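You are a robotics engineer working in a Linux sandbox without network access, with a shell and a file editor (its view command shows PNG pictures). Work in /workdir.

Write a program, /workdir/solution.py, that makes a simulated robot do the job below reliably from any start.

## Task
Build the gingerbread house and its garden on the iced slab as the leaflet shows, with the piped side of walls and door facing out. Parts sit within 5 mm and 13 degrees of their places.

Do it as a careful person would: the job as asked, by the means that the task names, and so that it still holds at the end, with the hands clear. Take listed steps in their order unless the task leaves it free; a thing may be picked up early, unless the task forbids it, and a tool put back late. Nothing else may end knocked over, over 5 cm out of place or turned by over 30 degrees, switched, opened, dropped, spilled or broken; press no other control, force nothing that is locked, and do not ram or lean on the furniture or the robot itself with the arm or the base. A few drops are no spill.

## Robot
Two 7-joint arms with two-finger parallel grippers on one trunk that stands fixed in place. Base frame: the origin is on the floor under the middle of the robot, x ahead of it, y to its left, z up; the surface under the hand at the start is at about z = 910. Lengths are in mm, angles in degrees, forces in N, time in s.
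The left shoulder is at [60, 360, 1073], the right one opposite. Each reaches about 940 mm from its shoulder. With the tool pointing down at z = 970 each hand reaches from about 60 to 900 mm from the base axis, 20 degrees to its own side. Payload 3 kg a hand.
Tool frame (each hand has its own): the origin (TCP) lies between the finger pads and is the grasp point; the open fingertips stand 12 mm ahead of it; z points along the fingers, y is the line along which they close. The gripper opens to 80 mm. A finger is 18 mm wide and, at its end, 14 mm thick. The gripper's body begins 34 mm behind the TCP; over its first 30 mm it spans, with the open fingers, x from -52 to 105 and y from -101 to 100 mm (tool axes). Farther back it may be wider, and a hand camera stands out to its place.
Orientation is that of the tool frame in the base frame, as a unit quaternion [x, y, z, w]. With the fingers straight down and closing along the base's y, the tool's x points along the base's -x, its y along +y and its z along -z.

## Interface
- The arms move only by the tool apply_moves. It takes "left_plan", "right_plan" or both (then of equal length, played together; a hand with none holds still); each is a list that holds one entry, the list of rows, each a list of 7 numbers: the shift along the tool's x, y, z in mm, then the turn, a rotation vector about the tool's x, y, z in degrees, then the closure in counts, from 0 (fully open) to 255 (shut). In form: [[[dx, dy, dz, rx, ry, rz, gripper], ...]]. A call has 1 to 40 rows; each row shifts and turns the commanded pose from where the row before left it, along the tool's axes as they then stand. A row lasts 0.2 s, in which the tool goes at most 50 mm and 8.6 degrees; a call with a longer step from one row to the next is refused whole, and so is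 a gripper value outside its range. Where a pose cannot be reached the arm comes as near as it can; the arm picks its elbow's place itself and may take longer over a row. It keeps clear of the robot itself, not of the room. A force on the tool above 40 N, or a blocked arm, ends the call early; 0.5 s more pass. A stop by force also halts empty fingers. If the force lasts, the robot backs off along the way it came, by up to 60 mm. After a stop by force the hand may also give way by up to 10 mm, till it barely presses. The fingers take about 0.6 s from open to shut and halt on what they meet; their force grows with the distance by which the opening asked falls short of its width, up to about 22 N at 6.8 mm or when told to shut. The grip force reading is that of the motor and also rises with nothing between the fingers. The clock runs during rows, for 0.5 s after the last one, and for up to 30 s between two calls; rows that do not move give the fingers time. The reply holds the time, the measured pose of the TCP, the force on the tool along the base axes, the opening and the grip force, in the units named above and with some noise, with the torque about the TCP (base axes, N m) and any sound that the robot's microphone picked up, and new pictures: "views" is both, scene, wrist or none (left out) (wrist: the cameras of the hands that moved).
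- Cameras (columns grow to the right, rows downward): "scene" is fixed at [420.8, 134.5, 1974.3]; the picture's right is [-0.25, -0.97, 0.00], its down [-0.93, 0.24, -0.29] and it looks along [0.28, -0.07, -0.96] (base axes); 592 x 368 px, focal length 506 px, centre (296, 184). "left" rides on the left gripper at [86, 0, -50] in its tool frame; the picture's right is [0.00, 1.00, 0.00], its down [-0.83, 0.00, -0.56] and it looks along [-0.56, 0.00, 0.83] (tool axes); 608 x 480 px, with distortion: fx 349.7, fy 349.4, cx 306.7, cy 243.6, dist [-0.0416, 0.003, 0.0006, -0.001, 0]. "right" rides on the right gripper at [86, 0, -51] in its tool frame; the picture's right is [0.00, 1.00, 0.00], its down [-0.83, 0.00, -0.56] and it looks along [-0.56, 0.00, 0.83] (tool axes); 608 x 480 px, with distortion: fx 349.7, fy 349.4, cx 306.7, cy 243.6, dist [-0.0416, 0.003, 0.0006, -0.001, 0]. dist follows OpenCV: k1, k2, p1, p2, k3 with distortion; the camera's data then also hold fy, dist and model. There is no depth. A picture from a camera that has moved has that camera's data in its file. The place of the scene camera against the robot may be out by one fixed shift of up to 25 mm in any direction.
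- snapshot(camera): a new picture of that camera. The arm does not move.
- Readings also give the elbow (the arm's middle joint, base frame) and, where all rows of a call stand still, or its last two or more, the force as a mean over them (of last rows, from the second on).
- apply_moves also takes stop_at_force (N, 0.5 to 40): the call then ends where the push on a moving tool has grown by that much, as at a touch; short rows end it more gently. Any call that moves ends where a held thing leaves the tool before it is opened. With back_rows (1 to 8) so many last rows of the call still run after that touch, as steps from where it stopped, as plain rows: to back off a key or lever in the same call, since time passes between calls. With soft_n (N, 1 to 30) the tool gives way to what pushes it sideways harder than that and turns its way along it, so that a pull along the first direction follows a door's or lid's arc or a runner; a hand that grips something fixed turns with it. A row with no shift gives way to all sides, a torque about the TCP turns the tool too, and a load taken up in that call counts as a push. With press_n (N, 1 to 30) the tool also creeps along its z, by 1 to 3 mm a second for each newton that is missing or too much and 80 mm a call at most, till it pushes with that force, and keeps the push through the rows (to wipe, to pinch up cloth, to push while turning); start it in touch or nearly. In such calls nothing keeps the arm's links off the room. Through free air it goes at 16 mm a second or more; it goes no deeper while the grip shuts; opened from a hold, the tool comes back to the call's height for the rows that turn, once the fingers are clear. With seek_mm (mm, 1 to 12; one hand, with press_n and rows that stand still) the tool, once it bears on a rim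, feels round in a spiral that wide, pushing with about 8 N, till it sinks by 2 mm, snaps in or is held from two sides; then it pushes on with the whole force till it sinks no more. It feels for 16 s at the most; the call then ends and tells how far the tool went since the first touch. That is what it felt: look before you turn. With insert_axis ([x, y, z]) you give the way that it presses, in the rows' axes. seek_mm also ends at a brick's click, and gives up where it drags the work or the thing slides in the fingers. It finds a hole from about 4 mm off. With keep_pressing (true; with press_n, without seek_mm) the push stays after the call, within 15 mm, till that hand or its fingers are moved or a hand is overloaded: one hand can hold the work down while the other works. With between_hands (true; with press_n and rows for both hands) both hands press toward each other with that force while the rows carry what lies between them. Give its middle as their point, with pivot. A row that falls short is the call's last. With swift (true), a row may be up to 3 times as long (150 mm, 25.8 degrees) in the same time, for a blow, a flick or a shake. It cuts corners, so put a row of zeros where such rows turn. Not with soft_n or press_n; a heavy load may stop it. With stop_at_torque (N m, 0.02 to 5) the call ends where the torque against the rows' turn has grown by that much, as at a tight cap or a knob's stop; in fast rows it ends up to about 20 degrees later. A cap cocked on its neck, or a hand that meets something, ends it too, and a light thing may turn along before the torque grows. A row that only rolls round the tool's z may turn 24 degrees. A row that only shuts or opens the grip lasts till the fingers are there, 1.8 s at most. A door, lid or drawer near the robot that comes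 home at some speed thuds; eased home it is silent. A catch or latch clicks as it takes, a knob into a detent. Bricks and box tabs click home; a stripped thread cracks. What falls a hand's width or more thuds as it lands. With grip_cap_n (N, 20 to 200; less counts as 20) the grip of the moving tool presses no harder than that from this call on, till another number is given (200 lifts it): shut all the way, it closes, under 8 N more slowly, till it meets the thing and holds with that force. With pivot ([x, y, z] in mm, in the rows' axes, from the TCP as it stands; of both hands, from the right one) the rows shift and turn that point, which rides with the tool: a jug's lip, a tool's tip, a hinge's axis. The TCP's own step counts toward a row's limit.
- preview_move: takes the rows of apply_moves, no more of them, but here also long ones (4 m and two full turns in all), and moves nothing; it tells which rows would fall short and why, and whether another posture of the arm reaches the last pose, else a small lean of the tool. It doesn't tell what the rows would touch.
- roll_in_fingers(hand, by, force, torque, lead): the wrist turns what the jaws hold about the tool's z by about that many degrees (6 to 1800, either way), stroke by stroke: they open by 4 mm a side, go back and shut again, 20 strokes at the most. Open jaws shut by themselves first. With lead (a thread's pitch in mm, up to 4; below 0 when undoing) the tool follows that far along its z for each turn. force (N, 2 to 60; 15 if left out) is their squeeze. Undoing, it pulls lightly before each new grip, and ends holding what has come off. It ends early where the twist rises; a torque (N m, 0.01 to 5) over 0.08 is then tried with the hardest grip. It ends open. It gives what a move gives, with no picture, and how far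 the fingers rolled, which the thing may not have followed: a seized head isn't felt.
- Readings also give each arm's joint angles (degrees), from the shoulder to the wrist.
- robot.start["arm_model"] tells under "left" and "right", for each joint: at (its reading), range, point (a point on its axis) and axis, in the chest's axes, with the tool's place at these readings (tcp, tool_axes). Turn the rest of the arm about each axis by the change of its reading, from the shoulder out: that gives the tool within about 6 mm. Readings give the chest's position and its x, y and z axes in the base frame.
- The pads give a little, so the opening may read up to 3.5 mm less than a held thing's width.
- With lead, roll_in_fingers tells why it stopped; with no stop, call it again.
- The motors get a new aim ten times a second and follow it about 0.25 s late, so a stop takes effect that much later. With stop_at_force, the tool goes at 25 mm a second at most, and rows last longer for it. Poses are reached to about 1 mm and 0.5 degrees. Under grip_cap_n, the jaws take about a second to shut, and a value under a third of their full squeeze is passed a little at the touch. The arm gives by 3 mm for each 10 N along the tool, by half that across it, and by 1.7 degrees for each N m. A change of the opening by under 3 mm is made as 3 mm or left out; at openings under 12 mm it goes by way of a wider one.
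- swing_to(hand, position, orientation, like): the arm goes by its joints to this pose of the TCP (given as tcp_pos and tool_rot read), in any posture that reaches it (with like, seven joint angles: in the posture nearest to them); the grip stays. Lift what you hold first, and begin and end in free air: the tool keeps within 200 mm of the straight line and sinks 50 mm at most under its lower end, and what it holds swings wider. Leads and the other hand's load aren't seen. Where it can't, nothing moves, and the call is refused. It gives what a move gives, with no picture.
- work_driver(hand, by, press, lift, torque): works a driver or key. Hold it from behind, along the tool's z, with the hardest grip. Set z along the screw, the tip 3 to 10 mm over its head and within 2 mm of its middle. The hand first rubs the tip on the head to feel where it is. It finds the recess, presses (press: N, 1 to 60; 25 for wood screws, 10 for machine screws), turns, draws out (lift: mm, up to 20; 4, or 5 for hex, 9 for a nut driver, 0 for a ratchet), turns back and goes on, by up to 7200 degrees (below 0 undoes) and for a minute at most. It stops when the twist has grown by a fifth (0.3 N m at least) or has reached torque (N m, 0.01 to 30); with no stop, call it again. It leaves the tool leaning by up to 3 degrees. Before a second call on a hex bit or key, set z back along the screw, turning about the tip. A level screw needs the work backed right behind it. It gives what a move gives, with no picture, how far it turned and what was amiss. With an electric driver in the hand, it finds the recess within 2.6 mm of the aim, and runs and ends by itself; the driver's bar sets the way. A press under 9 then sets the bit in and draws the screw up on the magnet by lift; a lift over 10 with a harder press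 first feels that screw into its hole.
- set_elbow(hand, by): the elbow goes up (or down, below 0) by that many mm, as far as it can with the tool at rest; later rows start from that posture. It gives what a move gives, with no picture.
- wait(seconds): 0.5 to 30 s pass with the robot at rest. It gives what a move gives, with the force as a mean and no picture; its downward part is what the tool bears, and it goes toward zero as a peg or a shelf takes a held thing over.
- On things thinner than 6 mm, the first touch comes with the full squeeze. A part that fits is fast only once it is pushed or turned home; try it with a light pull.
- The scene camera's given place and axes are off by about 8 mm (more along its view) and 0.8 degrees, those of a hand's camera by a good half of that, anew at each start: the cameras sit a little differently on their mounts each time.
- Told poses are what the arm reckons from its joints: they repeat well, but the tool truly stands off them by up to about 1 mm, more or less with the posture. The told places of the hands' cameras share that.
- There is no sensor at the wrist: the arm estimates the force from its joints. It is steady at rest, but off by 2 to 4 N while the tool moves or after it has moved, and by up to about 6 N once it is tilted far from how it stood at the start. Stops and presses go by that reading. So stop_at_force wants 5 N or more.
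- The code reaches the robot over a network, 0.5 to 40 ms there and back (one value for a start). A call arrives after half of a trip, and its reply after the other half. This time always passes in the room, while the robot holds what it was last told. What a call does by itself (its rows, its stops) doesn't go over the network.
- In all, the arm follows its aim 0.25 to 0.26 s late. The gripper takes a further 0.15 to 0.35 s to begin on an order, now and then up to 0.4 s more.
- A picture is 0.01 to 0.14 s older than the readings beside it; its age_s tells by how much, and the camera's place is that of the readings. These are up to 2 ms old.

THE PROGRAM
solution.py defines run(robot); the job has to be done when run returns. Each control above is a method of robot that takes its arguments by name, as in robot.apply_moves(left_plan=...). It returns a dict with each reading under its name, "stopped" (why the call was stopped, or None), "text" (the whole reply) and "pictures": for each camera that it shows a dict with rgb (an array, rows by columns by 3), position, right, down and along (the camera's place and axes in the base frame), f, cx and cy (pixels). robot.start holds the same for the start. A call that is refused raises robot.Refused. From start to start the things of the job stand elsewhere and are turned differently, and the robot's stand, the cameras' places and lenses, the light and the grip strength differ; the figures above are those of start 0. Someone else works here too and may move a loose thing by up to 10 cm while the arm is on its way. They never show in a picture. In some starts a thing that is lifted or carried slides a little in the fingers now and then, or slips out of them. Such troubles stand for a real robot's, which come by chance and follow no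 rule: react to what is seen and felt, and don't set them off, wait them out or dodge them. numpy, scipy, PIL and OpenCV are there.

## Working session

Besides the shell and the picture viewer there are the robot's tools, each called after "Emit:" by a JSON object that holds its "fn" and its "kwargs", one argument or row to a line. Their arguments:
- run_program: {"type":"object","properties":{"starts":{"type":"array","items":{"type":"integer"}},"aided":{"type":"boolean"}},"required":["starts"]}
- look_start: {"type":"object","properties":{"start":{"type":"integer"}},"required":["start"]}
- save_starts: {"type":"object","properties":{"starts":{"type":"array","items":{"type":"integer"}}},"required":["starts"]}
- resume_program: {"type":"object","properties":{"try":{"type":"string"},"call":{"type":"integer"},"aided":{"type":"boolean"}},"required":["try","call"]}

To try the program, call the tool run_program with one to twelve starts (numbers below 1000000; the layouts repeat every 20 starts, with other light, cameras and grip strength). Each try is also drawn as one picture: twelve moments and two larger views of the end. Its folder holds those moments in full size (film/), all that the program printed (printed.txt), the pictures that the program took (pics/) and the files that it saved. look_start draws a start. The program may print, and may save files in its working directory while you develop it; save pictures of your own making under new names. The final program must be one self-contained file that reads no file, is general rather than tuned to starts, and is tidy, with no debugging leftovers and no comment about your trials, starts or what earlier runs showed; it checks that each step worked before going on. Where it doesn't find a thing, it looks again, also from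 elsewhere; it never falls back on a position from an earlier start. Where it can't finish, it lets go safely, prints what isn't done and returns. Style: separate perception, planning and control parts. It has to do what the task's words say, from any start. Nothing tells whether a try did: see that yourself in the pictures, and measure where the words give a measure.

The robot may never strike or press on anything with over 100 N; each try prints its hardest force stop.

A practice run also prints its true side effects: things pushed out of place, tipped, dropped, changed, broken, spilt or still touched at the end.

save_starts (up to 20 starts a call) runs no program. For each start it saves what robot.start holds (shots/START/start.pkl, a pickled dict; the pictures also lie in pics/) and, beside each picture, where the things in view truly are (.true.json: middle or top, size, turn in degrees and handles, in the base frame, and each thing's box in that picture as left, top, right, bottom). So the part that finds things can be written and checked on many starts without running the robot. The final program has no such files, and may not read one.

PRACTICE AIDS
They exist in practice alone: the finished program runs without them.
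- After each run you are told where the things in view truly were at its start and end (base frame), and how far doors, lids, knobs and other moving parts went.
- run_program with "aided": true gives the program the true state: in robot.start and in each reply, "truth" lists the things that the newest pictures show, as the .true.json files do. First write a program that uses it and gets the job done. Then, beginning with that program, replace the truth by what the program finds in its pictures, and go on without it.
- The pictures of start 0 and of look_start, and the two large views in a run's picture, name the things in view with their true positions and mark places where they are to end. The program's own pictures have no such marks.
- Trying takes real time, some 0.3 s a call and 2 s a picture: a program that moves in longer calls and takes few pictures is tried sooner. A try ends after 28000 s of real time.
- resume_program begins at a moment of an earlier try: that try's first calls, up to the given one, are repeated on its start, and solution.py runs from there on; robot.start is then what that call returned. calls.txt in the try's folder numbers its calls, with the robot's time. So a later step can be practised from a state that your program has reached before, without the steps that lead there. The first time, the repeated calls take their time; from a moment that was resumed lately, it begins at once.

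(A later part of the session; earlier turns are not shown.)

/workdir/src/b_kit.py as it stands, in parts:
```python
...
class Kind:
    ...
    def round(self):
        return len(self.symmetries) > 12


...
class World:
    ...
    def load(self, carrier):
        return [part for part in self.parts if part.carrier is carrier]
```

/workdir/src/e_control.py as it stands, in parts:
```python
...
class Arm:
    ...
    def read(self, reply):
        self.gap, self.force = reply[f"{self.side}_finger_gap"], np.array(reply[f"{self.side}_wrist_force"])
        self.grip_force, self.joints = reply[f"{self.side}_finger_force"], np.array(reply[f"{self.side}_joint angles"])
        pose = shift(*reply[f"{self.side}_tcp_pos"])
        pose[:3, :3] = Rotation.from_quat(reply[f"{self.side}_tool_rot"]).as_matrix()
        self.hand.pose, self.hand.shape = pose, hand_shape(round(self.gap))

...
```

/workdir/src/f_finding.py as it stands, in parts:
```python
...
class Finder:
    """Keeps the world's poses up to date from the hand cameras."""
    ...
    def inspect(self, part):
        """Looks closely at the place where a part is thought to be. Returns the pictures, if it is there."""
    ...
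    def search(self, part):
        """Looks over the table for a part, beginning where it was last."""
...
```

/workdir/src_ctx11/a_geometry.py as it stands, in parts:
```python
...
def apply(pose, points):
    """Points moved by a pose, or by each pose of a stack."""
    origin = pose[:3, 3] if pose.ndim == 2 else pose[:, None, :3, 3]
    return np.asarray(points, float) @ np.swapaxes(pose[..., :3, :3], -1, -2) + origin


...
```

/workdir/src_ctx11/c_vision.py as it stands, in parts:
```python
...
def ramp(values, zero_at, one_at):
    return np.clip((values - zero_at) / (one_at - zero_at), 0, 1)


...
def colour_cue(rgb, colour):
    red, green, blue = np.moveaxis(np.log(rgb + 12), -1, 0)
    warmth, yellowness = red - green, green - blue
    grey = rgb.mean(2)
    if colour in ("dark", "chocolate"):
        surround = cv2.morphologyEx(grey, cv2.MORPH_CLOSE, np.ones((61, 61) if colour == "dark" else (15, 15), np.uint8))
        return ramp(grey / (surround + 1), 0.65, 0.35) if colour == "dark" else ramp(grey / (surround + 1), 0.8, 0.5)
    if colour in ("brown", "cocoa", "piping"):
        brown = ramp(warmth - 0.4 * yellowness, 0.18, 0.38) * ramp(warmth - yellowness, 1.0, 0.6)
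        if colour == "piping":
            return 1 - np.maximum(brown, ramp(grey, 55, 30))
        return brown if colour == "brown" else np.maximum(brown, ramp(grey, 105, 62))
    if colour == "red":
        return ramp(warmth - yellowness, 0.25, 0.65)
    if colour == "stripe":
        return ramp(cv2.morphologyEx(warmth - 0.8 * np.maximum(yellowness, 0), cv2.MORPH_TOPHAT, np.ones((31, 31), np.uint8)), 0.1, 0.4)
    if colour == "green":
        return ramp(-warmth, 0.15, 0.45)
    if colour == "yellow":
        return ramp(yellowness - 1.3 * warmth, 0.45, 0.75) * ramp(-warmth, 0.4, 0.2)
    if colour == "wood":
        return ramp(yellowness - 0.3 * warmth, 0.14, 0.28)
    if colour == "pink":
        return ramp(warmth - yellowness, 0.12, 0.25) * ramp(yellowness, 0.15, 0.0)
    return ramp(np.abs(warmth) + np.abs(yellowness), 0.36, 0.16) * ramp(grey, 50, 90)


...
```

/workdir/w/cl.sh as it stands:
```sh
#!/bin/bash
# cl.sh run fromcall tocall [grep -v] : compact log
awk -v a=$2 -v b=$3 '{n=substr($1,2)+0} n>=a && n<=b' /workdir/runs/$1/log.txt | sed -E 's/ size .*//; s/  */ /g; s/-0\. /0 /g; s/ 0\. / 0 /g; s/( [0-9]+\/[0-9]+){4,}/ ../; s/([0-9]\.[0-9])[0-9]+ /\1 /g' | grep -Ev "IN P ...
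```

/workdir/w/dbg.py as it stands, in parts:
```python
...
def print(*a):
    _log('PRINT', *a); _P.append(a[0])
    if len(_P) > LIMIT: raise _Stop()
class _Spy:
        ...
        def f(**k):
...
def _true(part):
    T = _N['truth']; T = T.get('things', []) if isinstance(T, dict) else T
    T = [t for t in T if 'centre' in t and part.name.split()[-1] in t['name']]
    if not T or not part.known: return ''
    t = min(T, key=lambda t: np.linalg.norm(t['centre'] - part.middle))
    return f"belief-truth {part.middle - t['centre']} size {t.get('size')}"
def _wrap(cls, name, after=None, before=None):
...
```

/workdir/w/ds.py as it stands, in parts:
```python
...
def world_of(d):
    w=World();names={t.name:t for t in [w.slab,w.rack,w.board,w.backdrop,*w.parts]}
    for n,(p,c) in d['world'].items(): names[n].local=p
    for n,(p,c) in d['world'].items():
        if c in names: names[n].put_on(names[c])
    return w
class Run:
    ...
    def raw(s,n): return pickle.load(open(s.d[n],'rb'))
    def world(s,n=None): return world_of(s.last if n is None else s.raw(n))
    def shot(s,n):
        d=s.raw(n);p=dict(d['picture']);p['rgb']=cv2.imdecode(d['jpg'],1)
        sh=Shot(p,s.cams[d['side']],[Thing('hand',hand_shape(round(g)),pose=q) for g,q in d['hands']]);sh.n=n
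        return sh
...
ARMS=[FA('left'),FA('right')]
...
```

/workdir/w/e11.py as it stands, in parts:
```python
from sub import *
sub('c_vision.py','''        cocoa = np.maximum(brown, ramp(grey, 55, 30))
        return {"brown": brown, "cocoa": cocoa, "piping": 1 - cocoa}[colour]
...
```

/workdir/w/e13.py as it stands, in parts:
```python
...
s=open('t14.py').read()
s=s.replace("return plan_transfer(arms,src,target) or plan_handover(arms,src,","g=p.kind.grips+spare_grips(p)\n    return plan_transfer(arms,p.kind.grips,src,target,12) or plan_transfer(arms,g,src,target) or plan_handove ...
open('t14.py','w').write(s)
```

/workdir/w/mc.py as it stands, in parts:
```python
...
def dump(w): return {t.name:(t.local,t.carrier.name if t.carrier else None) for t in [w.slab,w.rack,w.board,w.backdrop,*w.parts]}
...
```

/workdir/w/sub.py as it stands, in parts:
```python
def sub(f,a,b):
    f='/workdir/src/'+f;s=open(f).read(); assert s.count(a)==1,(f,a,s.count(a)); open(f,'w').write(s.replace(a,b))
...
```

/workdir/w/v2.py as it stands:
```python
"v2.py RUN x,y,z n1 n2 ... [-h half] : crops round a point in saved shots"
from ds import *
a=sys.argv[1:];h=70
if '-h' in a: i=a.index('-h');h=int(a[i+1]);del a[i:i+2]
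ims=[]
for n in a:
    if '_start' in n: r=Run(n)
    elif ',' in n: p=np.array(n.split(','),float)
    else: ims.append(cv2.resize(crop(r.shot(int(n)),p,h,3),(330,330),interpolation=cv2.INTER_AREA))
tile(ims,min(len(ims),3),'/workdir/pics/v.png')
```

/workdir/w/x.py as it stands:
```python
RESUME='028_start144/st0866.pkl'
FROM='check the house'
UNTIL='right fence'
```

```bash
cd /workdir/w && cat > e20.py <<'EOF'
from sub import *
sub('c_vision.py', """        brown = ramp(warmth - 0.4 * yellowness, 0.18, 0.38) * ramp(warmth - yellowness, 1.0, 0.6)
        if colour == "piping":
            return 1 - np.maximum(brown, ramp(grey, 55, 30))
        return brown if colour == "brown" else np.maximum(brown, ramp(grey, 105, 62))
""", """        rust, not_red = warmth - 0.4 * yellowness, ramp(warmth - yellowness, 1.0, 0.6)
        if colour == "cocoa":
            return ramp(rust + 0.3 * ramp(grey, 100, 0), 0.2, 0.45) * not_red
        brown = ramp(rust, 0.18, 0.38) * not_red
        return brown if colour == "brown" else 1 - np.maximum(brown, ramp(grey, 55, 30))
""")
EOF
python e20.py; cat > bench.py <<'EOF'
"bench.py [make] [name filter]: re-runs Finder.inspect on saved three-picture inspections of tumbled parts"
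from ds import *
import re
KEY={'plain gable':'plain gable','star gable':'star gable','side wall':'side wall','chimney':'chimney','door':'chocolate door','roof':'roof','wafer':'wafer','green tree':'green tree','white tree':'white tree','red gum':'red gum','green gum':'green gum','yellow gum':'yellow gum','fence':'fence','stick':'stick'}
def truths(d,name):
    T=d['truth'];T=T.get('things',[]) if isinstance(T,dict) else T
    k=[v for a,v in KEY.items() if a in name][0]
    return [np.array(t['centre'],float) for t in T if k in t['name'] and 'centre' in t]
if 'make' in sys.argv:
    cases=[]
    for run in sorted(glob.glob('/workdir/runs/0[2-9]*')):
        name=run.split('/')[-1]
        if int(name[:3])<23 or not glob.glob(run+'/s[0-9]*.pkl'): continue
        r=Run(name);seen={};last=None;built=False
        for l in open(run+'/log.txt'):
            built|='set in' in l
            m=re.search(r'recognise \[(\d+), (\d+), (\d+)\] (\D+?) (\d\.\d+)',l)
            if not m or m.group(1)==last or not built: continue
            last=m.group(1);ns=[int(m.group(k)) for k in (1,2,3)];part=m.group(4);d=r.raw(ns[0])
            if part not in d['world'] or (part.endswith('drop') or 'wafer' in part) and 'Setback' not in ''.join(open(run+'/log.txt').read().split(l)[0].split('=====')[-2:]): continue
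            w=world_of(d);p=[q for q in w.parts if q.name==part][0]
            T=[t for n in ns for t in truths(r.raw(n),part)];t=min(T,key=lambda t:np.linalg.norm(t-p.middle),default=None)
            if t is not None and np.linalg.norm((t-p.middle)[:2])>75: t=None
            key=(part,tuple(np.round((p.middle if t is None else t)/8)),t is None);seen[key]=seen.get(key,0)+1
            if seen[key]<=(1 if t is None else 2): cases.append((name,ns,part,t))
    pickle.dump(cases,open('bench.pkl','wb'));print(len(cases));sys.exit()
class FRig:
    def __init__(s,w,shots): s.world,s.shots=w,list(shots);s.arms=ARMS
    def nearer_arm(s,p): return ARMS[0]
    def look_at(s,*a): return s.shots.pop(0)
def case(c):
    name,ns,part,t=c;r=Run(name);w=r.world(ns[0]);p=[q for q in w.parts if q.name==part][0];f=Finder(FRig(w,[r.shot(n) for n in ns]));sup=[]
    rec=f.recognise
    def spy(*a): v=rec(*a);sup.append((v,p.pose));return v
    f.recognise=spy;t0=time.time()
    try: ok=bool(f.inspect(p))
    except IndexError: ok=None
    e=np.linalg.norm(apply(sup[-1][1],p.shape.middle)-t) if t is not None else np.nan
    v='ok' if ok and e<3 or not ok and t is None else 'MISS' if not ok else 'WRONG' if t is not None else 'FALSE?'
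    return f'{v:6} {name} {ns[0]} {part} err {e:.1f} sup {np.array([s for s,_ in sup])} {t} up {sup[-1][1][2,:3]} {time.time()-t0:.0f}s'
if __name__=='__main__':
    from multiprocessing import Pool
    cv2.setNumThreads(1)
    C=[c for c in pickle.load(open('bench.pkl','rb')) if all(a in f'{c[0]} {c[1][0]} {c[2]} {"neg" if c[3] is None else "pos"}' for a in sys.argv[1:])]
    with Pool(2) as P:
        for l in P.imap(case,C): print(l,flush=True)
EOF
export OMP_NUM_THREADS=1 OPENBLAS_NUM_THREADS=1; python bench.py make; python -c "
import pickle,collections
C=pickle.load(open('bench.pkl','rb'));print(collections.Counter((c[2],c[3] is None) for c in C))"
```

```text
189
Counter({('door', True): 52, ('green tree', False): 33, ('door', False): 26, ('star gable', False): 8, ('chimney', False): 7, ('chimney', True): 6, ('white tree', True): 5, ('wafer roll', False): 5, ('white tree', False): 4, ('wafer roll', True): 4, ('green gumdrop', True): 4, ('right side wall', False): 4, ('green tree', True): 4, ('left stick', False): 3, ('plain gable', False): 3, ('left side wall', False): 3, ('right fence', False): 3, ('red gumdrop', True): 3, ('right roof panel', False): 3, ('right side wall', True): 2, ('green gumdrop', False): 2, ('left roof panel', False): 2, ('right stick', False): 2, ('yellow gumdrop', True): 1})
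```

```bash
cd /workdir/w && python v2.py 035_start130 815,330,935 108 109 110 848,390,935 125 126 127 -h 220
```

```text
(no output)
```

View /workdir/pics/v.png

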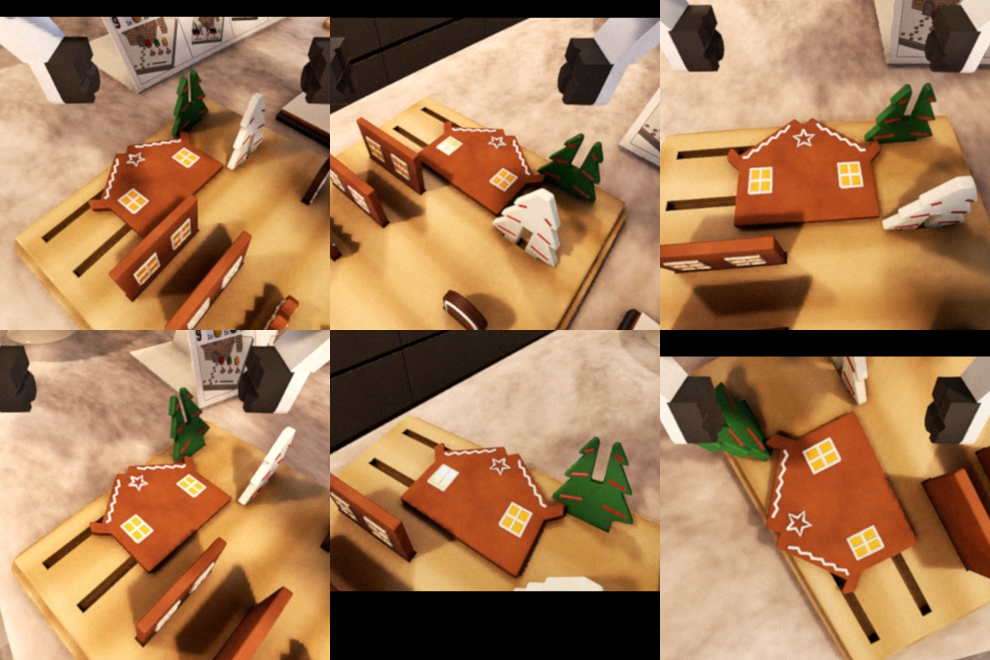

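```bash
cd /workdir/w && cat mc.py; wc -l mc0.txt mc1.txt; tail -5 mc0.txt | cut -c1-250; ls drops | wc -l; ls drops | head -5; cat top.py | head -30
```

```text
"mc.py gen seed n : drops with MuJoCo -> drops/*.pkl ;  mc.py plan files : the recovery logic on them"
from t14 import *
import mujoco,os
def physics(w,part,vel=(0,0,0),spin=(0,0,0),T=2.5):
    assets=[];bodies=[]
    def geoms(t,pose):
        out=''
        for c,k in itertools.compress(t.shape.pieces,t.shape.solid):
            if c=='dark' or np.linalg.norm(apply(t.pose,k).mean(0)-part.middle)>420: continue
            n=f'm{len(assets)}';assets.append(f'<mesh name="{n}" vertex="{" ".join(f"{x/1000:.6f}" for x in apply(pose,k).ravel())}"/>')
            out+=f'<geom type="mesh" mesh="{n}"/>'
        return out
    static=''.join(geoms(t,t.pose) for t in w.scene(part))
    q=Rotation.from_matrix(part.pose[:3,:3]).as_quat()[[3,0,1,2]]
    xml=f'''<mujoco><option timestep="0.0005" cone="elliptic" integrator="implicitfast"/><default><geom friction="0.6 0.002 0.0003" condim="6" solref="0.004 0.7" density="900"/></default>
    <worldbody><geom type="plane" size="3 3 1" pos="0 0 0.91"/>{static}<body pos="{' '.join(map(str,part.pose[:3,3]/1000))}" quat="{' '.join(map(str,q))}"><freejoint/>{geoms(part,np.eye(4))}</body></worldbody><asset>{''.join(assets)}</asset></mujoco>'''
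    m=mujoco.MjModel.from_xml_string(xml);d=mujoco.MjData(m);d.qvel[:3]=np.array(vel)/1000;d.qvel[3:]=spin
    for k in range(int(T/.05)):
        mujoco.mj_step(m,d,100)
        if k>5 and np.abs(d.qvel).max()<.003: break
    P=shift(*d.qpos[:3]*1000);P[:3,:3]=Rotation.from_quat(d.qpos[[4,5,6,3]]).as_matrix();return P
def dump(w): return {t.name:(t.local,t.carrier.name if t.carrier else None) for t in [w.slab,w.rack,w.board,w.backdrop,*w.parts]}
def undump(d):
    w=World();names={t.name:t for t in [w.slab,w.rack,w.board,w.backdrop,*w.parts]}
    for n,(p,c) in d.items(): names[n].local,names[n].carrier=p,names.get(c)
    return w
def gen(i,n):
    rng=np.random.default_rng(i);w,arms=world_true(i);wf=w.parts[8]
    for p in w.parts[11:14]:
        p.forget()
        for _ in range(500):
            pose=settled(p,shift(rng.uniform(500,880),rng.uniform(-520,-60)+w.slab.middle[1],1000),[w.board])
            if clearance(p,pose,w.scene(p))>2.5 and clearance(p,pose,[t for t in w.scene(p) if t is not w.board])>15 and not in_slabs_way(w,apply(pose,p.shape.corners)) and pose[1,3]>-540: break
        p.pose=pose
    if in_slabs_way(w,apply(wf.pose,wf.shape.corners)):
        wf.pose=shift(z=-1)@plan(w,arms,wf,parking_for(w,wf,wf.kind.rests[0],True))[-1].part
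    drawn(w,arms,[])
    for k,p in enumerate(w.parts):
        pl=plan(w,arms,p,seat_of(w,p))
        if pl and len(pl)==2:
            a,b=pl;home=p.carrier,p.local
            pts=np.vstack([hand_points(a.grip.width),apply(inverse(a.grip.pose),p.shape.cloud)])
            path=route(a.arm.shoulder,shift(z=HOVER)@a.tool,shift(*(p.stages[0]+HOVER*UP))@b.tool,pts,HeightMap(w.scene(p)+[w.backdrop],14,TABLE+50))
            s=np.r_[0,np.cumsum([stride(x,y) for x,y in itertools.pairwise(path)])]
            for j in range(n):
                m=min(np.searchsorted(s,rng.uniform(40,s[-1])),len(path)-2);v=unit((path[m+1]-path[m])[:3,3])*100
                p.carrier=None;p.pose=path[m]@inverse(a.grip.pose);h=p.middle
                p.pose=physics(w,p,v,rng.normal(0,.7,3))
                pickle.dump(dict(i=i,k=k,world=dump(w),start=h),open(f'drops/{i:02d}_{k:02d}_{j}.pkl','wb'))
        elif not pl: print('no plan',i,p.name)
        p.carrier=w.slab;p.local=p.seat
class Mock:
    def __getattr__(s,n): return lambda *a,**k: None
def recover(f,verbose=False):
    d=pickle.load(open(f,'rb'));w=undump(d['world']);p=w.parts[d['k']];o=[];t=time.time()
    arms=[]
    for s in('left','right'):
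        a=Mock();a.side=s;a.shoulder=np.array([60,360 if s=='left' else -360,1073.]);a.pose=np.eye(4);a.hand=Thing('hand',hand_shape(80),pose=np.eye(4));arms.append(a)
    b=Builder.__new__(Builder);b.world=w;b.rig=Mock();b.rig.arms=arms;b.rig.heights=lambda m:HeightMap(w.scene()+[w.backdrop],m,TABLE+50);b.rig.world=w
    b.finder=Mock();b.finder.world=w;b.finder.rig=b.rig;last={q:q.pose for q in w.parts}
    def locate(q):
        if not np.allclose(last[q],q.pose) and q.carrier is None:
            o.append(f'({q.name.split()[-1] if q is not p else ""}{(q.middle-apply(last[q],q.shape.middle))[:2].round().astype(int)})')
            q.pose=last[q]=physics(w,q)
        return [1]
    b.finder.locate=locate
    def set_in(s): o.append('in:'+show([s.source,*s.handover,s.target]));s.part.carrier,s.part.local=w.slab,s.part.seat
    def set_down(s,h): o.append('park:'+show([s.source,*s.handover,s.target]));s.part.carrier,s.part.local=None,h.part
    Carry.pick=Carry.put_back=lambda *a:None;Insertion.set_in=set_in;Carry.set_down=set_down
    where=apply(inverse(w.slab.pose),p.middle).round().astype(int);tilt=angle_between(p.pose[:3,2],UP),angle_between(p.pose[:3,0],UP)
    res='LOOP'
    for _ in range(2):
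        try: b.install(p);res='ok';break
        except Setback as e:
            if 'as it lies' in str(e): res='STUCK';break
    print(res,os.path.basename(f)[:-4],p.name,where,f'z{tilt[0]:.0f} x{tilt[1]:.0f}',*o,f'{time.time()-t:.0f}s',flush=True)
if __name__=='__main__':
    if sys.argv[1]=='gen':
        os.makedirs('drops',exist_ok=True)
        for i in sys.argv[3:]: gen(int(i),int(sys.argv[2]))
    else:
        for f in sys.argv[2:]: recover(f if '/' in f else f'drops/{f}.pkl')
  360 mc0.txt
  360 mc1.txt
  720 total
ok 19_13_0 yellow gumdrop [ -33 -211    5] z0 x90 in:r2.6 1s
ok 19_14_0 right fence [-138  250   -8] z110 x160 in:lH4.1 3s
ok 19_15_0 left fence [-63 263   5] z90 x180 in:l15.0 1s
STUCK 19_16_0 left stick [ -62 -137  -13] z90 x75 3s
ok 19_17_0 right stick [ -47 -164   -3] z110 x53 in:r5.6 0s
720
00_00_0.pkl
00_00_1.pkl
00_01_0.pkl
00_01_1.pkl
00_02_0.pkl
"top.py files : top views of drop cases"
from mc import *
def top(w,p,s=1.3,R=230):
    im=np.full((int(2*R*s),int(2*R*s),3),90,np.uint8);c=p.middle
    C=dict(white=(230,230,230),black=(30,30,30),dark=(20,20,20),wood=(120,180,220),brown=(50,100,170),cocoa=(30,50,90),green=(40,160,40),red=(30,30,220),yellow=(30,220,230),pink=(200,170,250))
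    P=[(apply(t.pose,k),col,t) for t in w.scene() for col,k in t.shape.pieces if col in C]
    for k,col,t in sorted(P,key=lambda x:x[0][:,2].max()):
        h=cv2.convexHull(np.int32(np.c_[R-(k[:,1]-c[1]),R-(k[:,0]-c[0])]*s));cv2.fillConvexPoly(im,h,C[col]);cv2.polylines(im,[h],True,(255,0,255) if t is p else (0,0,0),1)
    return im
if __name__=='__main__':
    ims=[]
    for f in sys.argv[1:]:
        d=pickle.load(open(f'drops/{f}.pkl','rb'));w=undump(d['world']);p=w.parts[d['k']];im=top(w,p,1.0,200);cv2.putText(im,f'{f} {p.middle.round()}',(3,14),0,.45,(0,255,255));ims.append(im)
    tile(ims,5,'/workdir/pics/v.png')
```

```bash
cd /workdir && for f in runs/*/log.txt; do grep -H -B1 -A0 "lost its hold" $f | grep "lost its hold" | cut -c1-120; done; cat > w/t55.py <<'EOF'
from ds import *
import re
for run in sorted(glob.glob('/workdir/runs/0[1-9]*')):
    name=run.split('/')[-1]
    if int(name[:3])<16: continue
    try: L=open(run+'/log.txt').read().split('\n');M=[l for l in open(run+'/moves.txt')]
    except: continue
    for i,l in enumerate(L):
        if 'lost its hold' in l:
            c=int(l[1:].split()[0]);k=max(j for j,m in enumerate(M) if int(m.split()[0])<=c)
            side=M[k].split()[1];P=[]
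            for m in M[k::-1]:
                if m.split()[1]!=side: continue
                v=re.findall(r'\[([^\]]*)\]',m);gap=float(m.split(']')[3].split()[0])
                P.append(np.array(v[1].split(),float))
                if len(P)>3 and gap>79: break
            low=min(P[:8],key=lambda p:p[2])
            nxt=[x for x in L[i:i+40] if 'recognise' in x][:3]
            print(name,c,l.split('(')[1].split(')')[0],'pick',low.round(),'lost at',P[0].round(),'d',(P[0]-low).round(),'found',re.findall(r'\[([^\]]*)\]',nxt[-1])[2:5] if nxt else '')
EOF
cd w; python t55.py
```

```text
runs/035_start132/log.txt:[1312 1157s] PRINT Setback (lowering the red gumdrop): the right hand has lost its hold.
runs/035_start137/log.txt:[771 284s] PRINT Setback (lowering the right roof panel): the right hand has lost its hold.
035_start132 1312 lowering the red gumdrop pick [ 632. -321.  944.] lost at [ 624. -268.  983.] d [-7. 53. 39.] found ['430.98 200.23 913.38', ' 0. -0.  1.', '-0.86  0.51  0.  ']
035_start137 771 lowering the right roof panel pick [ 790. -262.  956.] lost at [ 776. -212.  993.] d [-14.  49.  37.] found ['509.07  40.47 933.27', '0.33 0.55 0.76', '-0.02  0.82 -0.58']
```

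```bash
cd /workdir && grep -l "left the tool" runs/*/log.txt | while read f; do grep -H -m3 "left the tool" $f | cut -c1-75; done; cat w/mc0.txt w/mc1.txt | python -c "
import sys,collections,re
C=collections.defaultdict(collections.Counter)
for l in sys.stdin:
    a=l.split();k=re.match(r'\S+ \S+ (.*?) \[',l).group(1).split();k=k[-1] if k[-1]!='tree' else ' '.join(k)
    C[k]['STUCK' if a[0]!='ok' else 'drag' if '(' in l and 'park' not in l else 'park' if 'park' in l else 'hand' if 'H' in l.split('in:')[-1] else 'direct']+=1
for k,v in C.items(): print(k,dict(v))
"; cat w/t14.py | head -40
```

```text
runs/010_start62/log.txt:[358 142s]    TEXT ['stopped in row 7 (left hand):
runs/010_start62/log.txt:[358 142s] PRINT Setback (lowering the right side 
runs/011_start61/log.txt:[47 52s]    TEXT ['stopped in row 4 (right hand): 
runs/012_start60/log.txt:[87 47s]    TEXT ['stopped in row 1 (right hand): 
runs/012_start61/log.txt:[154 50s]    TEXT ['stopped in row 1 (right hand):
runs/014_start60/log.txt:[249 47s]    TEXT ['stopped in row 1 (right hand):
runs/014_start60/log.txt:[274 47s]    TEXT ['stopped in row 1 (right hand):
runs/014_start60/log.txt:[383 49s]    TEXT ['stopped in row 1 (right hand):
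runs/014_start61/log.txt:[69 47s]    TEXT ['stopped in row 1 (right hand): 
runs/014_start61/log.txt:[346 48s]    TEXT ['stopped in row 1 (right hand):
runs/014_start66/log.txt:[49 44s]    TEXT ['stopped in row 1 (right hand): 
runs/014_start66/log.txt:[74 44s]    TEXT ['stopped in row 1 (right hand): 
runs/014_start66/log.txt:[115 44s]    TEXT ['stopped in row 1 (right hand):
runs/015_start60/log.txt:[154 65s]    TEXT ['stopped in row 6 (left hand): 
runs/015_start60/log.txt:[154 65s] PRINT Setback (lowering the plain gable)
runs/015_start60/log.txt:[782 259s]    TEXT ['stopped in row 12 (right hand
runs/015_start85/log.txt:[167 61s]    TEXT ['stopped in row 5 (left hand): 
runs/015_start85/log.txt:[167 61s] PRINT Setback (lowering the plain gable)
runs/016_start101/log.txt:[384 119s]    TEXT ['stopped in row 6 (left hand)
runs/016_start101/log.txt:[384 119s] PRINT Setback (lowering the left side 
runs/016_start101/log.txt:[481 150s]    TEXT ['heard: thud', 'stopped in ro
runs/023_start131/log.txt:[737 199s]    TEXT ['stopped in row 1 (right hand
runs/024_start126/log.txt:[373 95s]    TEXT ['stopped in row 9 (right hand)
runs/024_start126/log.txt:[810 218s]    TEXT ['stopped in row 1 (right hand
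runs/024_start128/log.txt:[686 208s]    TEXT ['stopped in row 1 (right hand
runs/024_start128/log.txt:[727 213s]    TEXT ['stopped in row 1 (right hand
runs/024_start128/log.txt:[789 218s]    TEXT ['stopped in row 1 (right hand
runs/027_start123/log.txt:[1234 451s]    TEXT ['stopped in row 5 (right han
runs/027_start129/log.txt:[587 128s]    TEXT ['stopped in row 1 (right hand
runs/027_start129/log.txt:[658 135s]    TEXT ['stopped in row 1 (right hand
runs/027_start129/log.txt:[706 147s]    TEXT ['stopped in row 1 (right hand
runs/027_start134/log.txt:[64 57s]    TEXT ['stopped in row 1 (right hand):
runs/027_start135/log.txt:[319 83s]    TEXT ['stopped in row 4 (right hand)
runs/027_start135/log.txt:[775 225s]    TEXT ['stopped in row 1 (right hand
runs/027_start135/log.txt:[820 231s]    TEXT ['stopped in row 1 (right hand
runs/027_start136/log.txt:[793 248s]    TEXT ['stopped in row 1 (right hand
runs/027_start136/log.txt:[839 253s]    TEXT ['stopped in row 1 (right hand
runs/027_start136/log.txt:[886 266s]    TEXT ['stopped in row 1 (left hand)
runs/028_start140/log.txt:[62 55s]    TEXT ['stopped in row 1 (right hand):
runs/028_start140/log.txt:[108 63s]    TEXT ['stopped in row 1 (right hand)
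runs/028_start140/log.txt:[825 233s]    TEXT ['stopped in row 1 (right hand
runs/028_start143/log.txt:[702 181s]    TEXT ['stopped in row 1 (right hand
runs/028_start144/log.txt:[729 205s]    TEXT ['stopped in row 1 (right hand
runs/028_start144/log.txt:[778 211s]    TEXT ['stopped in row 1 (right hand
runs/028_start144/log.txt:[823 218s]    TEXT ['stopped in row 1 (right hand
runs/028_start149/log.txt:[700 218s]    TEXT ['stopped in row 1 (right hand
runs/028_start149/log.txt:[755 245s]    TEXT ['stopped in row 1 (right hand
runs/028_start155/log.txt:[680 165s]    TEXT ['stopped in row 1 (right hand
runs/028_start155/log.txt:[728 171s]    TEXT ['stopped in row 1 (right hand
runs/035_start132/log.txt:[1312 1157s]    TEXT ['stopped in row 10 (right h
runs/035_start137/log.txt:[771 284s]    TEXT ['stopped in row 4 (right hand
runs/035_start138/log.txt:[1335 712s]    TEXT ['stopped in row 1 (right han
runs/035_start138/log.txt:[1655 828s]    TEXT ['stopped in row 1 (right han
runs/035_start138/log.txt:[1707 871s]    TEXT ['stopped in row 1 (right han
gable {'STUCK': 6, 'hand': 24, 'direct': 43, 'park': 4, 'drag': 3}
wall {'drag': 14, 'hand': 28, 'park': 12, 'direct': 21, 'STUCK': 5}
chimney {'STUCK': 1, 'hand': 15, 'drag': 4, 'direct': 20}
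door {'direct': 14, 'hand': 13, 'park': 8, 'STUCK': 3, 'drag': 2}
panel {'direct': 58, 'hand': 14, 'drag': 2, 'STUCK': 5, 'park': 1}
roll {'direct': 37, 'STUCK': 2, 'drag': 1}
green tree {'hand': 9, 'direct': 23, 'drag': 5, 'STUCK': 2, 'park': 1}
white tree {'direct': 10, 'hand': 14, 'drag': 10, 'STUCK': 6}
gumdrop {'direct': 86, 'STUCK': 2, 'park': 27, 'drag': 5}
fence {'hand': 30, 'direct': 49, 'drag': 1}
stick {'STUCK': 7, 'direct': 53, 'hand': 4, 'drag': 16}
"offline planning over layouts"
from lib import *
from cam import start,truth
class A: pass
def world_true(i):
    w=World();T={t['name']:t for t in truth(i)}
    def P(n,sh): t=T[n];return shift(*t['centre'])@turn(z=t['yaw']+90)@shift(*-sh.middle)
    w.slab.pose=P('iced cake slab',SLAB);w.backdrop.pose=w.slab.pose
    w.rack.pose=P('plain gable wall',GABLE);w.board.pose=P('gingerbread chimney',CHIMNEY)
    for p in w.parts:
        if p.home is not None: p.carrier,p.local=p.tray,p.home
    t=T['wafer roll'];w.parts[8].pose=shift(*t['centre'])@turn(z=t['yaw']+90)@turn(y=90)@shift(z=-56)
    for k,p in enumerate(w.parts[11:14]): p.carrier=w.board;p.local=shift(-70,30+55*k)
    arms=[]
    for s in('left','right'):
        a=A();a.side=s;st=start(i);a.shoulder=np.add(st["chest position"],st["arm_model"][s]["point"][0]);arms.append(a)
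    return w,arms
def show(pl): return 'NONE' if pl is None else pl[0].arm.side[0]+('H' if len(pl)>2 else '')+f'{pl[0].grip.cost+pl[0].cost+pl[-1].cost:.1f}'
def plan(w,arms,p,target):
    src=source_of(w,p)
    g=p.kind.grips+spare_grips(p)
    return plan_transfer(arms,p.kind.grips,src,target,12) or plan_transfer(arms,g,src,target) or plan_handover(arms,g,src,target,apply(w.slab.pose,(-200,0,100)),HeightMap(w.scene()+[w.backdrop],22,TABLE+50))
def drawn(w,arms,o):
    for tray,pt,reach in((w.slab,(42,0,0),765),(w.rack,(0,0,0),780)):
        oth=[x for x in w.scene(tray) if x.carrier is not tray]
        m=plan_draw(tray,arms[0].shoulder,pt,reach,oth);o.append(f'{m[:2]} r{footprint_room(tray,oth,m):.0f}');tray.pose=shift(*m)@tray.pose
if __name__=='__main__':
  for i in map(int,sys.argv[1:]):
    w,arms=world_true(i);t=time.time();o=[]
    wf=w.parts[8]
    c=apply(inverse(w.slab.pose)@wf.pose,wf.shape.corners)[:,:2]
    if ((c>[-330,-170])&(c<[120,170])).all(1).any():
        tr=plan(w,arms,wf,parking_for(w,wf,wf.kind.rests[0],False));o.append('park '+show(tr))
        if tr: wf.pose=tr[-1].part
    drawn(w,arms,o)
    for p in w.parts:
        tr=plan(w,arms,p,seat_of(w,p));o.append(show(tr));p.carrier=w.slab;p.local=p.seat
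    print(i,*o,f'{time.time()-t:.0f}s',flush=True)
```

```bash
cd /workdir && W=330 w/cl.sh 035_start137 500 749 | sed 's/belief-truth/bt/'
```

```text
[500 126s] holds left False (32,) 79.9 0.0
[500 126s] PRINT Setback (set in the door): it slipped out of the fingers.
[500 126s] ===== set in the door
[506 129s] recognise [138, 139, 140] door 0.8 .. [655.7 134. 930.99] x [ 0.0 -0.0 -1. ] z [1. 0.0 0.01] bt [-0.2 0 -0.01]
[526 140s] recognise [147, 148, 149] door 0.7 .. [655.5 133.9 930.94] x [ 0.0 -0.0 -1. ] z [1. 0.0 0.02] bt [-0.4 -0.0 -0.06]
[526 142s] plan door NONE
[526 145s] plan door NONE
[526 148s] plan door NONE
[532 151s] TEXT ["stopped in row 6 (left hand): the force on the tool changed by as much as was asked; the commanded pose now lies on the row's line, as far along as the tool got"]
[532 151s] feel left short 3.6 [-1.7 -0.6 1.9]
[541 155s] recognise [151, 152, 153] door 0.8 .. [650.7 135.2 930.97] x [0 0.0 -1. ] z [ 1. 0.0 0 ] bt [ 0.7 0.2 -0.03]
[541 158s] plan door NONE
[541 160s] plan door | left g3.8 c3.8 gap68 at[-11.7 -5.4 25. ] z[ 0.0 -0.2 -0.97] | left g3.8 c0.5 gap68 at[-11.7 -5.4 25. ] z[-0.2 0 -0.96]
[547 160s] feel left short 0.4 [-0.3 0.6 0.6]
[554 160s] feel left short 0.3 [-1.5 0.7 1.3]
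[566 163s] recognise [155, 156, 157] door 0.8 .. [430.4 199.7 913.17] x [ 0 0. -1.] z [0 -1. -0.] bt [ 0.4 -0.2 0.17]
[566 165s] plan door | right g5.3 c6.0 gap50 at[-12.5 0 26.08] z[ 0 0.7 -0.71] | right g5.3 c3.5 gap50 at[-12.5 0 26.08] z[ 0.7 0 -0.7 ]
[573 165s] feel right short 0.5 [-2.5 0.4 -1.1]
[585 173s] measured [-45.9 -0.6 38.8 0.1 3.4 -0.41] in hand [2.6 0.1 4.0 0.4 3.1 0.27] bt [ 0.1 -0.0 -0.19]
[592 180s] measured [-45.6 -0.1 25.8 -0.1 0.3 0.2 ] in hand [2.7 0.0 3.9 0.3 3.2 0.04] bt [ 0.1 0.5 -0.2 ]
[598 180s] feel right short 0.9 [-0.3 -1.3 3.2]
[605 186s] measured [ 0.2 0.7 10.9 0.4 -0.0 0.4 ] in hand [2.7 0 3.9 0 3.2 0 ] bt [0.7 0.4 2.9 ]
[611 186s] TEXT ["stopped in row 4 (right hand): the force on the tool changed by as much as was asked; the commanded pose now lies on the row's line, as far along as the tool got"]
[611 186s] feel right short 8.9 [ 4.2 -1.6 2.5]
[613 193s] measured [-0.0 -0.6 7.8 0.1 0.3 -0.26] in hand [2.7 0 3.9 0 3.2 0 ] bt [-0.3 0.1 2.8 ]
[614 193s] PRINT Setback (lowering the door): it stopped 8 mm and 0 degrees from its place.
[620 201s] measured [-45.3 -0.5 42.5 0 0.4 0 ] in hand [4.7 0.2 6.0 0.1 3.8 0.14] bt [ 0.3 0.0 -0.49]
[627 208s] measured [-44.9 0.4 24.5 -0.0 0.1 0.17] in hand [ 4.5 0.1 6.2 0.1 4. -0.16] bt [-0.3 0.0 -0.47]
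[633 208s] feel right short 0.6 [-0.4 -0.4 0.4]
[640 216s] measured [ 0.9 -0.0 10.7 0.4 0.0 -0.18] in hand [4.5 0 6.2 0 4. 0 ] bt [ 0.5 0.5 -0.24]
[644 216s] TEXT ["stopped in row 5 (right hand): the force on the tool changed by as much as was asked; the commanded pose now lies on the row's line, as far along as the tool got"]
[644 216s] feel right short 5.6 [ 1.3 -2.2 0.3]
[646 223s] measured [-0.5 -0.8 4.2 0.0 1.3 -0.11] in hand [4.5 0 6.2 0 4. 0 ] bt [-0.4 -0.0 -0.75]
[647 223s] PRINT Setback (lowering the door): it stopped 4 mm and 1 degrees from its place.
[652 224s] feel right short 0.6 [-0.3 -1.7 1.8]
[657 224s] PRINT Setback (set in the door): it does not go in as it is held.
[657 224s] ===== set in the door
[664 227s] recognise [177, 178, 179] door 0.7 .. [430.5 198.6 912.92] x [ 0.0 0.0 -1. ] z [-0.0 -1. -0.01] bt [ 0.5 -0.3 -0.08]
[686 238s] recognise [186, 187, 188] door 0.8 .. [430.4 198.6 912.73] x [ 0.0 0.0 -1. ] z [-0.0 -1. -0.01] bt [ 0.4 -0.3 -0.27]
[686 241s] plan door NONE
[686 244s] plan door NONE
[686 247s] plan door NONE
[686 248s] PRINT Setback (set in the door): no hand can take it as it lies.
[686 248s] ===== set in the door
[692 251s] recognise [189, 190, 191] door 0.7 .. [430.4 198.5 913.15] x [ 0.0 0 -1. ] z [-0.0 -1. 0 ] bt [ 0.4 -0.4 0.15]
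[714 262s] recognise [198, 199, 200] door 0.8 .. [430.4 198.7 912.89] x [ 0 0.0 -1. ] z [-0.0 -1. -0.01] bt [ 0.4 -0.2 -0.11]
[714 266s] plan door | left g3.6 c5.8 gap50 at[-9.7 0 3.92] z[ 0 0 -1.] | left g3.6 c0.9 gap50 at[-9.7 0 3.92] z[-0.3 -0.5 -0.77] | right g2.7 c0.9 gap50 at[-6. 0 31.] z[-0.0 0.6 -0.76] | right g2.7 c2.9 gap50 at[-6. 0 31.] z[ 0.2 0 -0.97]
[720 266s] feel left short 0.6 [-1. -0.2 1.4]
[732 273s] measured [-146.2 20.0 93.9 38.0 50.4 -100.9 ] in hand [-0.9 -0.0 0.2 -0.0 0.0 -0.15] bt [-0.2 -0.3 0.46]
[735 280s] measured [-146.3 19.7 94.1 37.8 50.8 -101.01] in hand [-1.2 0.0 0.2 0.1 0.1 -0.37] bt [-0.2 -0.6 0.64]
[738 280s] feel right short 0.7 [ 0.5 -0.2 -0.6]
[743 280s] holds right False (32, 0.5) 24.5 17.8
[749 280s] holds left False (32,) 24.5 17.6
[749 280s] PRINT Setback (set in the door): the fingers find no hold on it.
[749 280s] PRINT FAILED set in the door
[749 280s] ===== set in the right roof panel
```

```bash
cd /workdir; ls; wc -l src/*.py; cat w/build.sh; w/build.sh; ls tries 2>/dev/null | tail -5
```

```text
log.txt
moves.txt
pics
runs
shots
solution.py
src
src_ctx11
src_ctx3
src_ctx4
src_ctx6
src_ctx8
start0
w
   222 src/a_geometry.py
   270 src/b_kit.py
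   350 src/c_vision.py
   499 src/d_planning.py
   261 src/e_control.py
   313 src/f_finding.py
   403 src/g_job.py
  2318 total
#!/bin/bash
cd /workdir
cat src/[a-y]_*.py > solution.py
for x in "$@"; do cat w/$x.py >> solution.py; done
python -c "import ast;ast.parse(open('solution.py').read())" && wc -l solution.py
2318 solution.py
```

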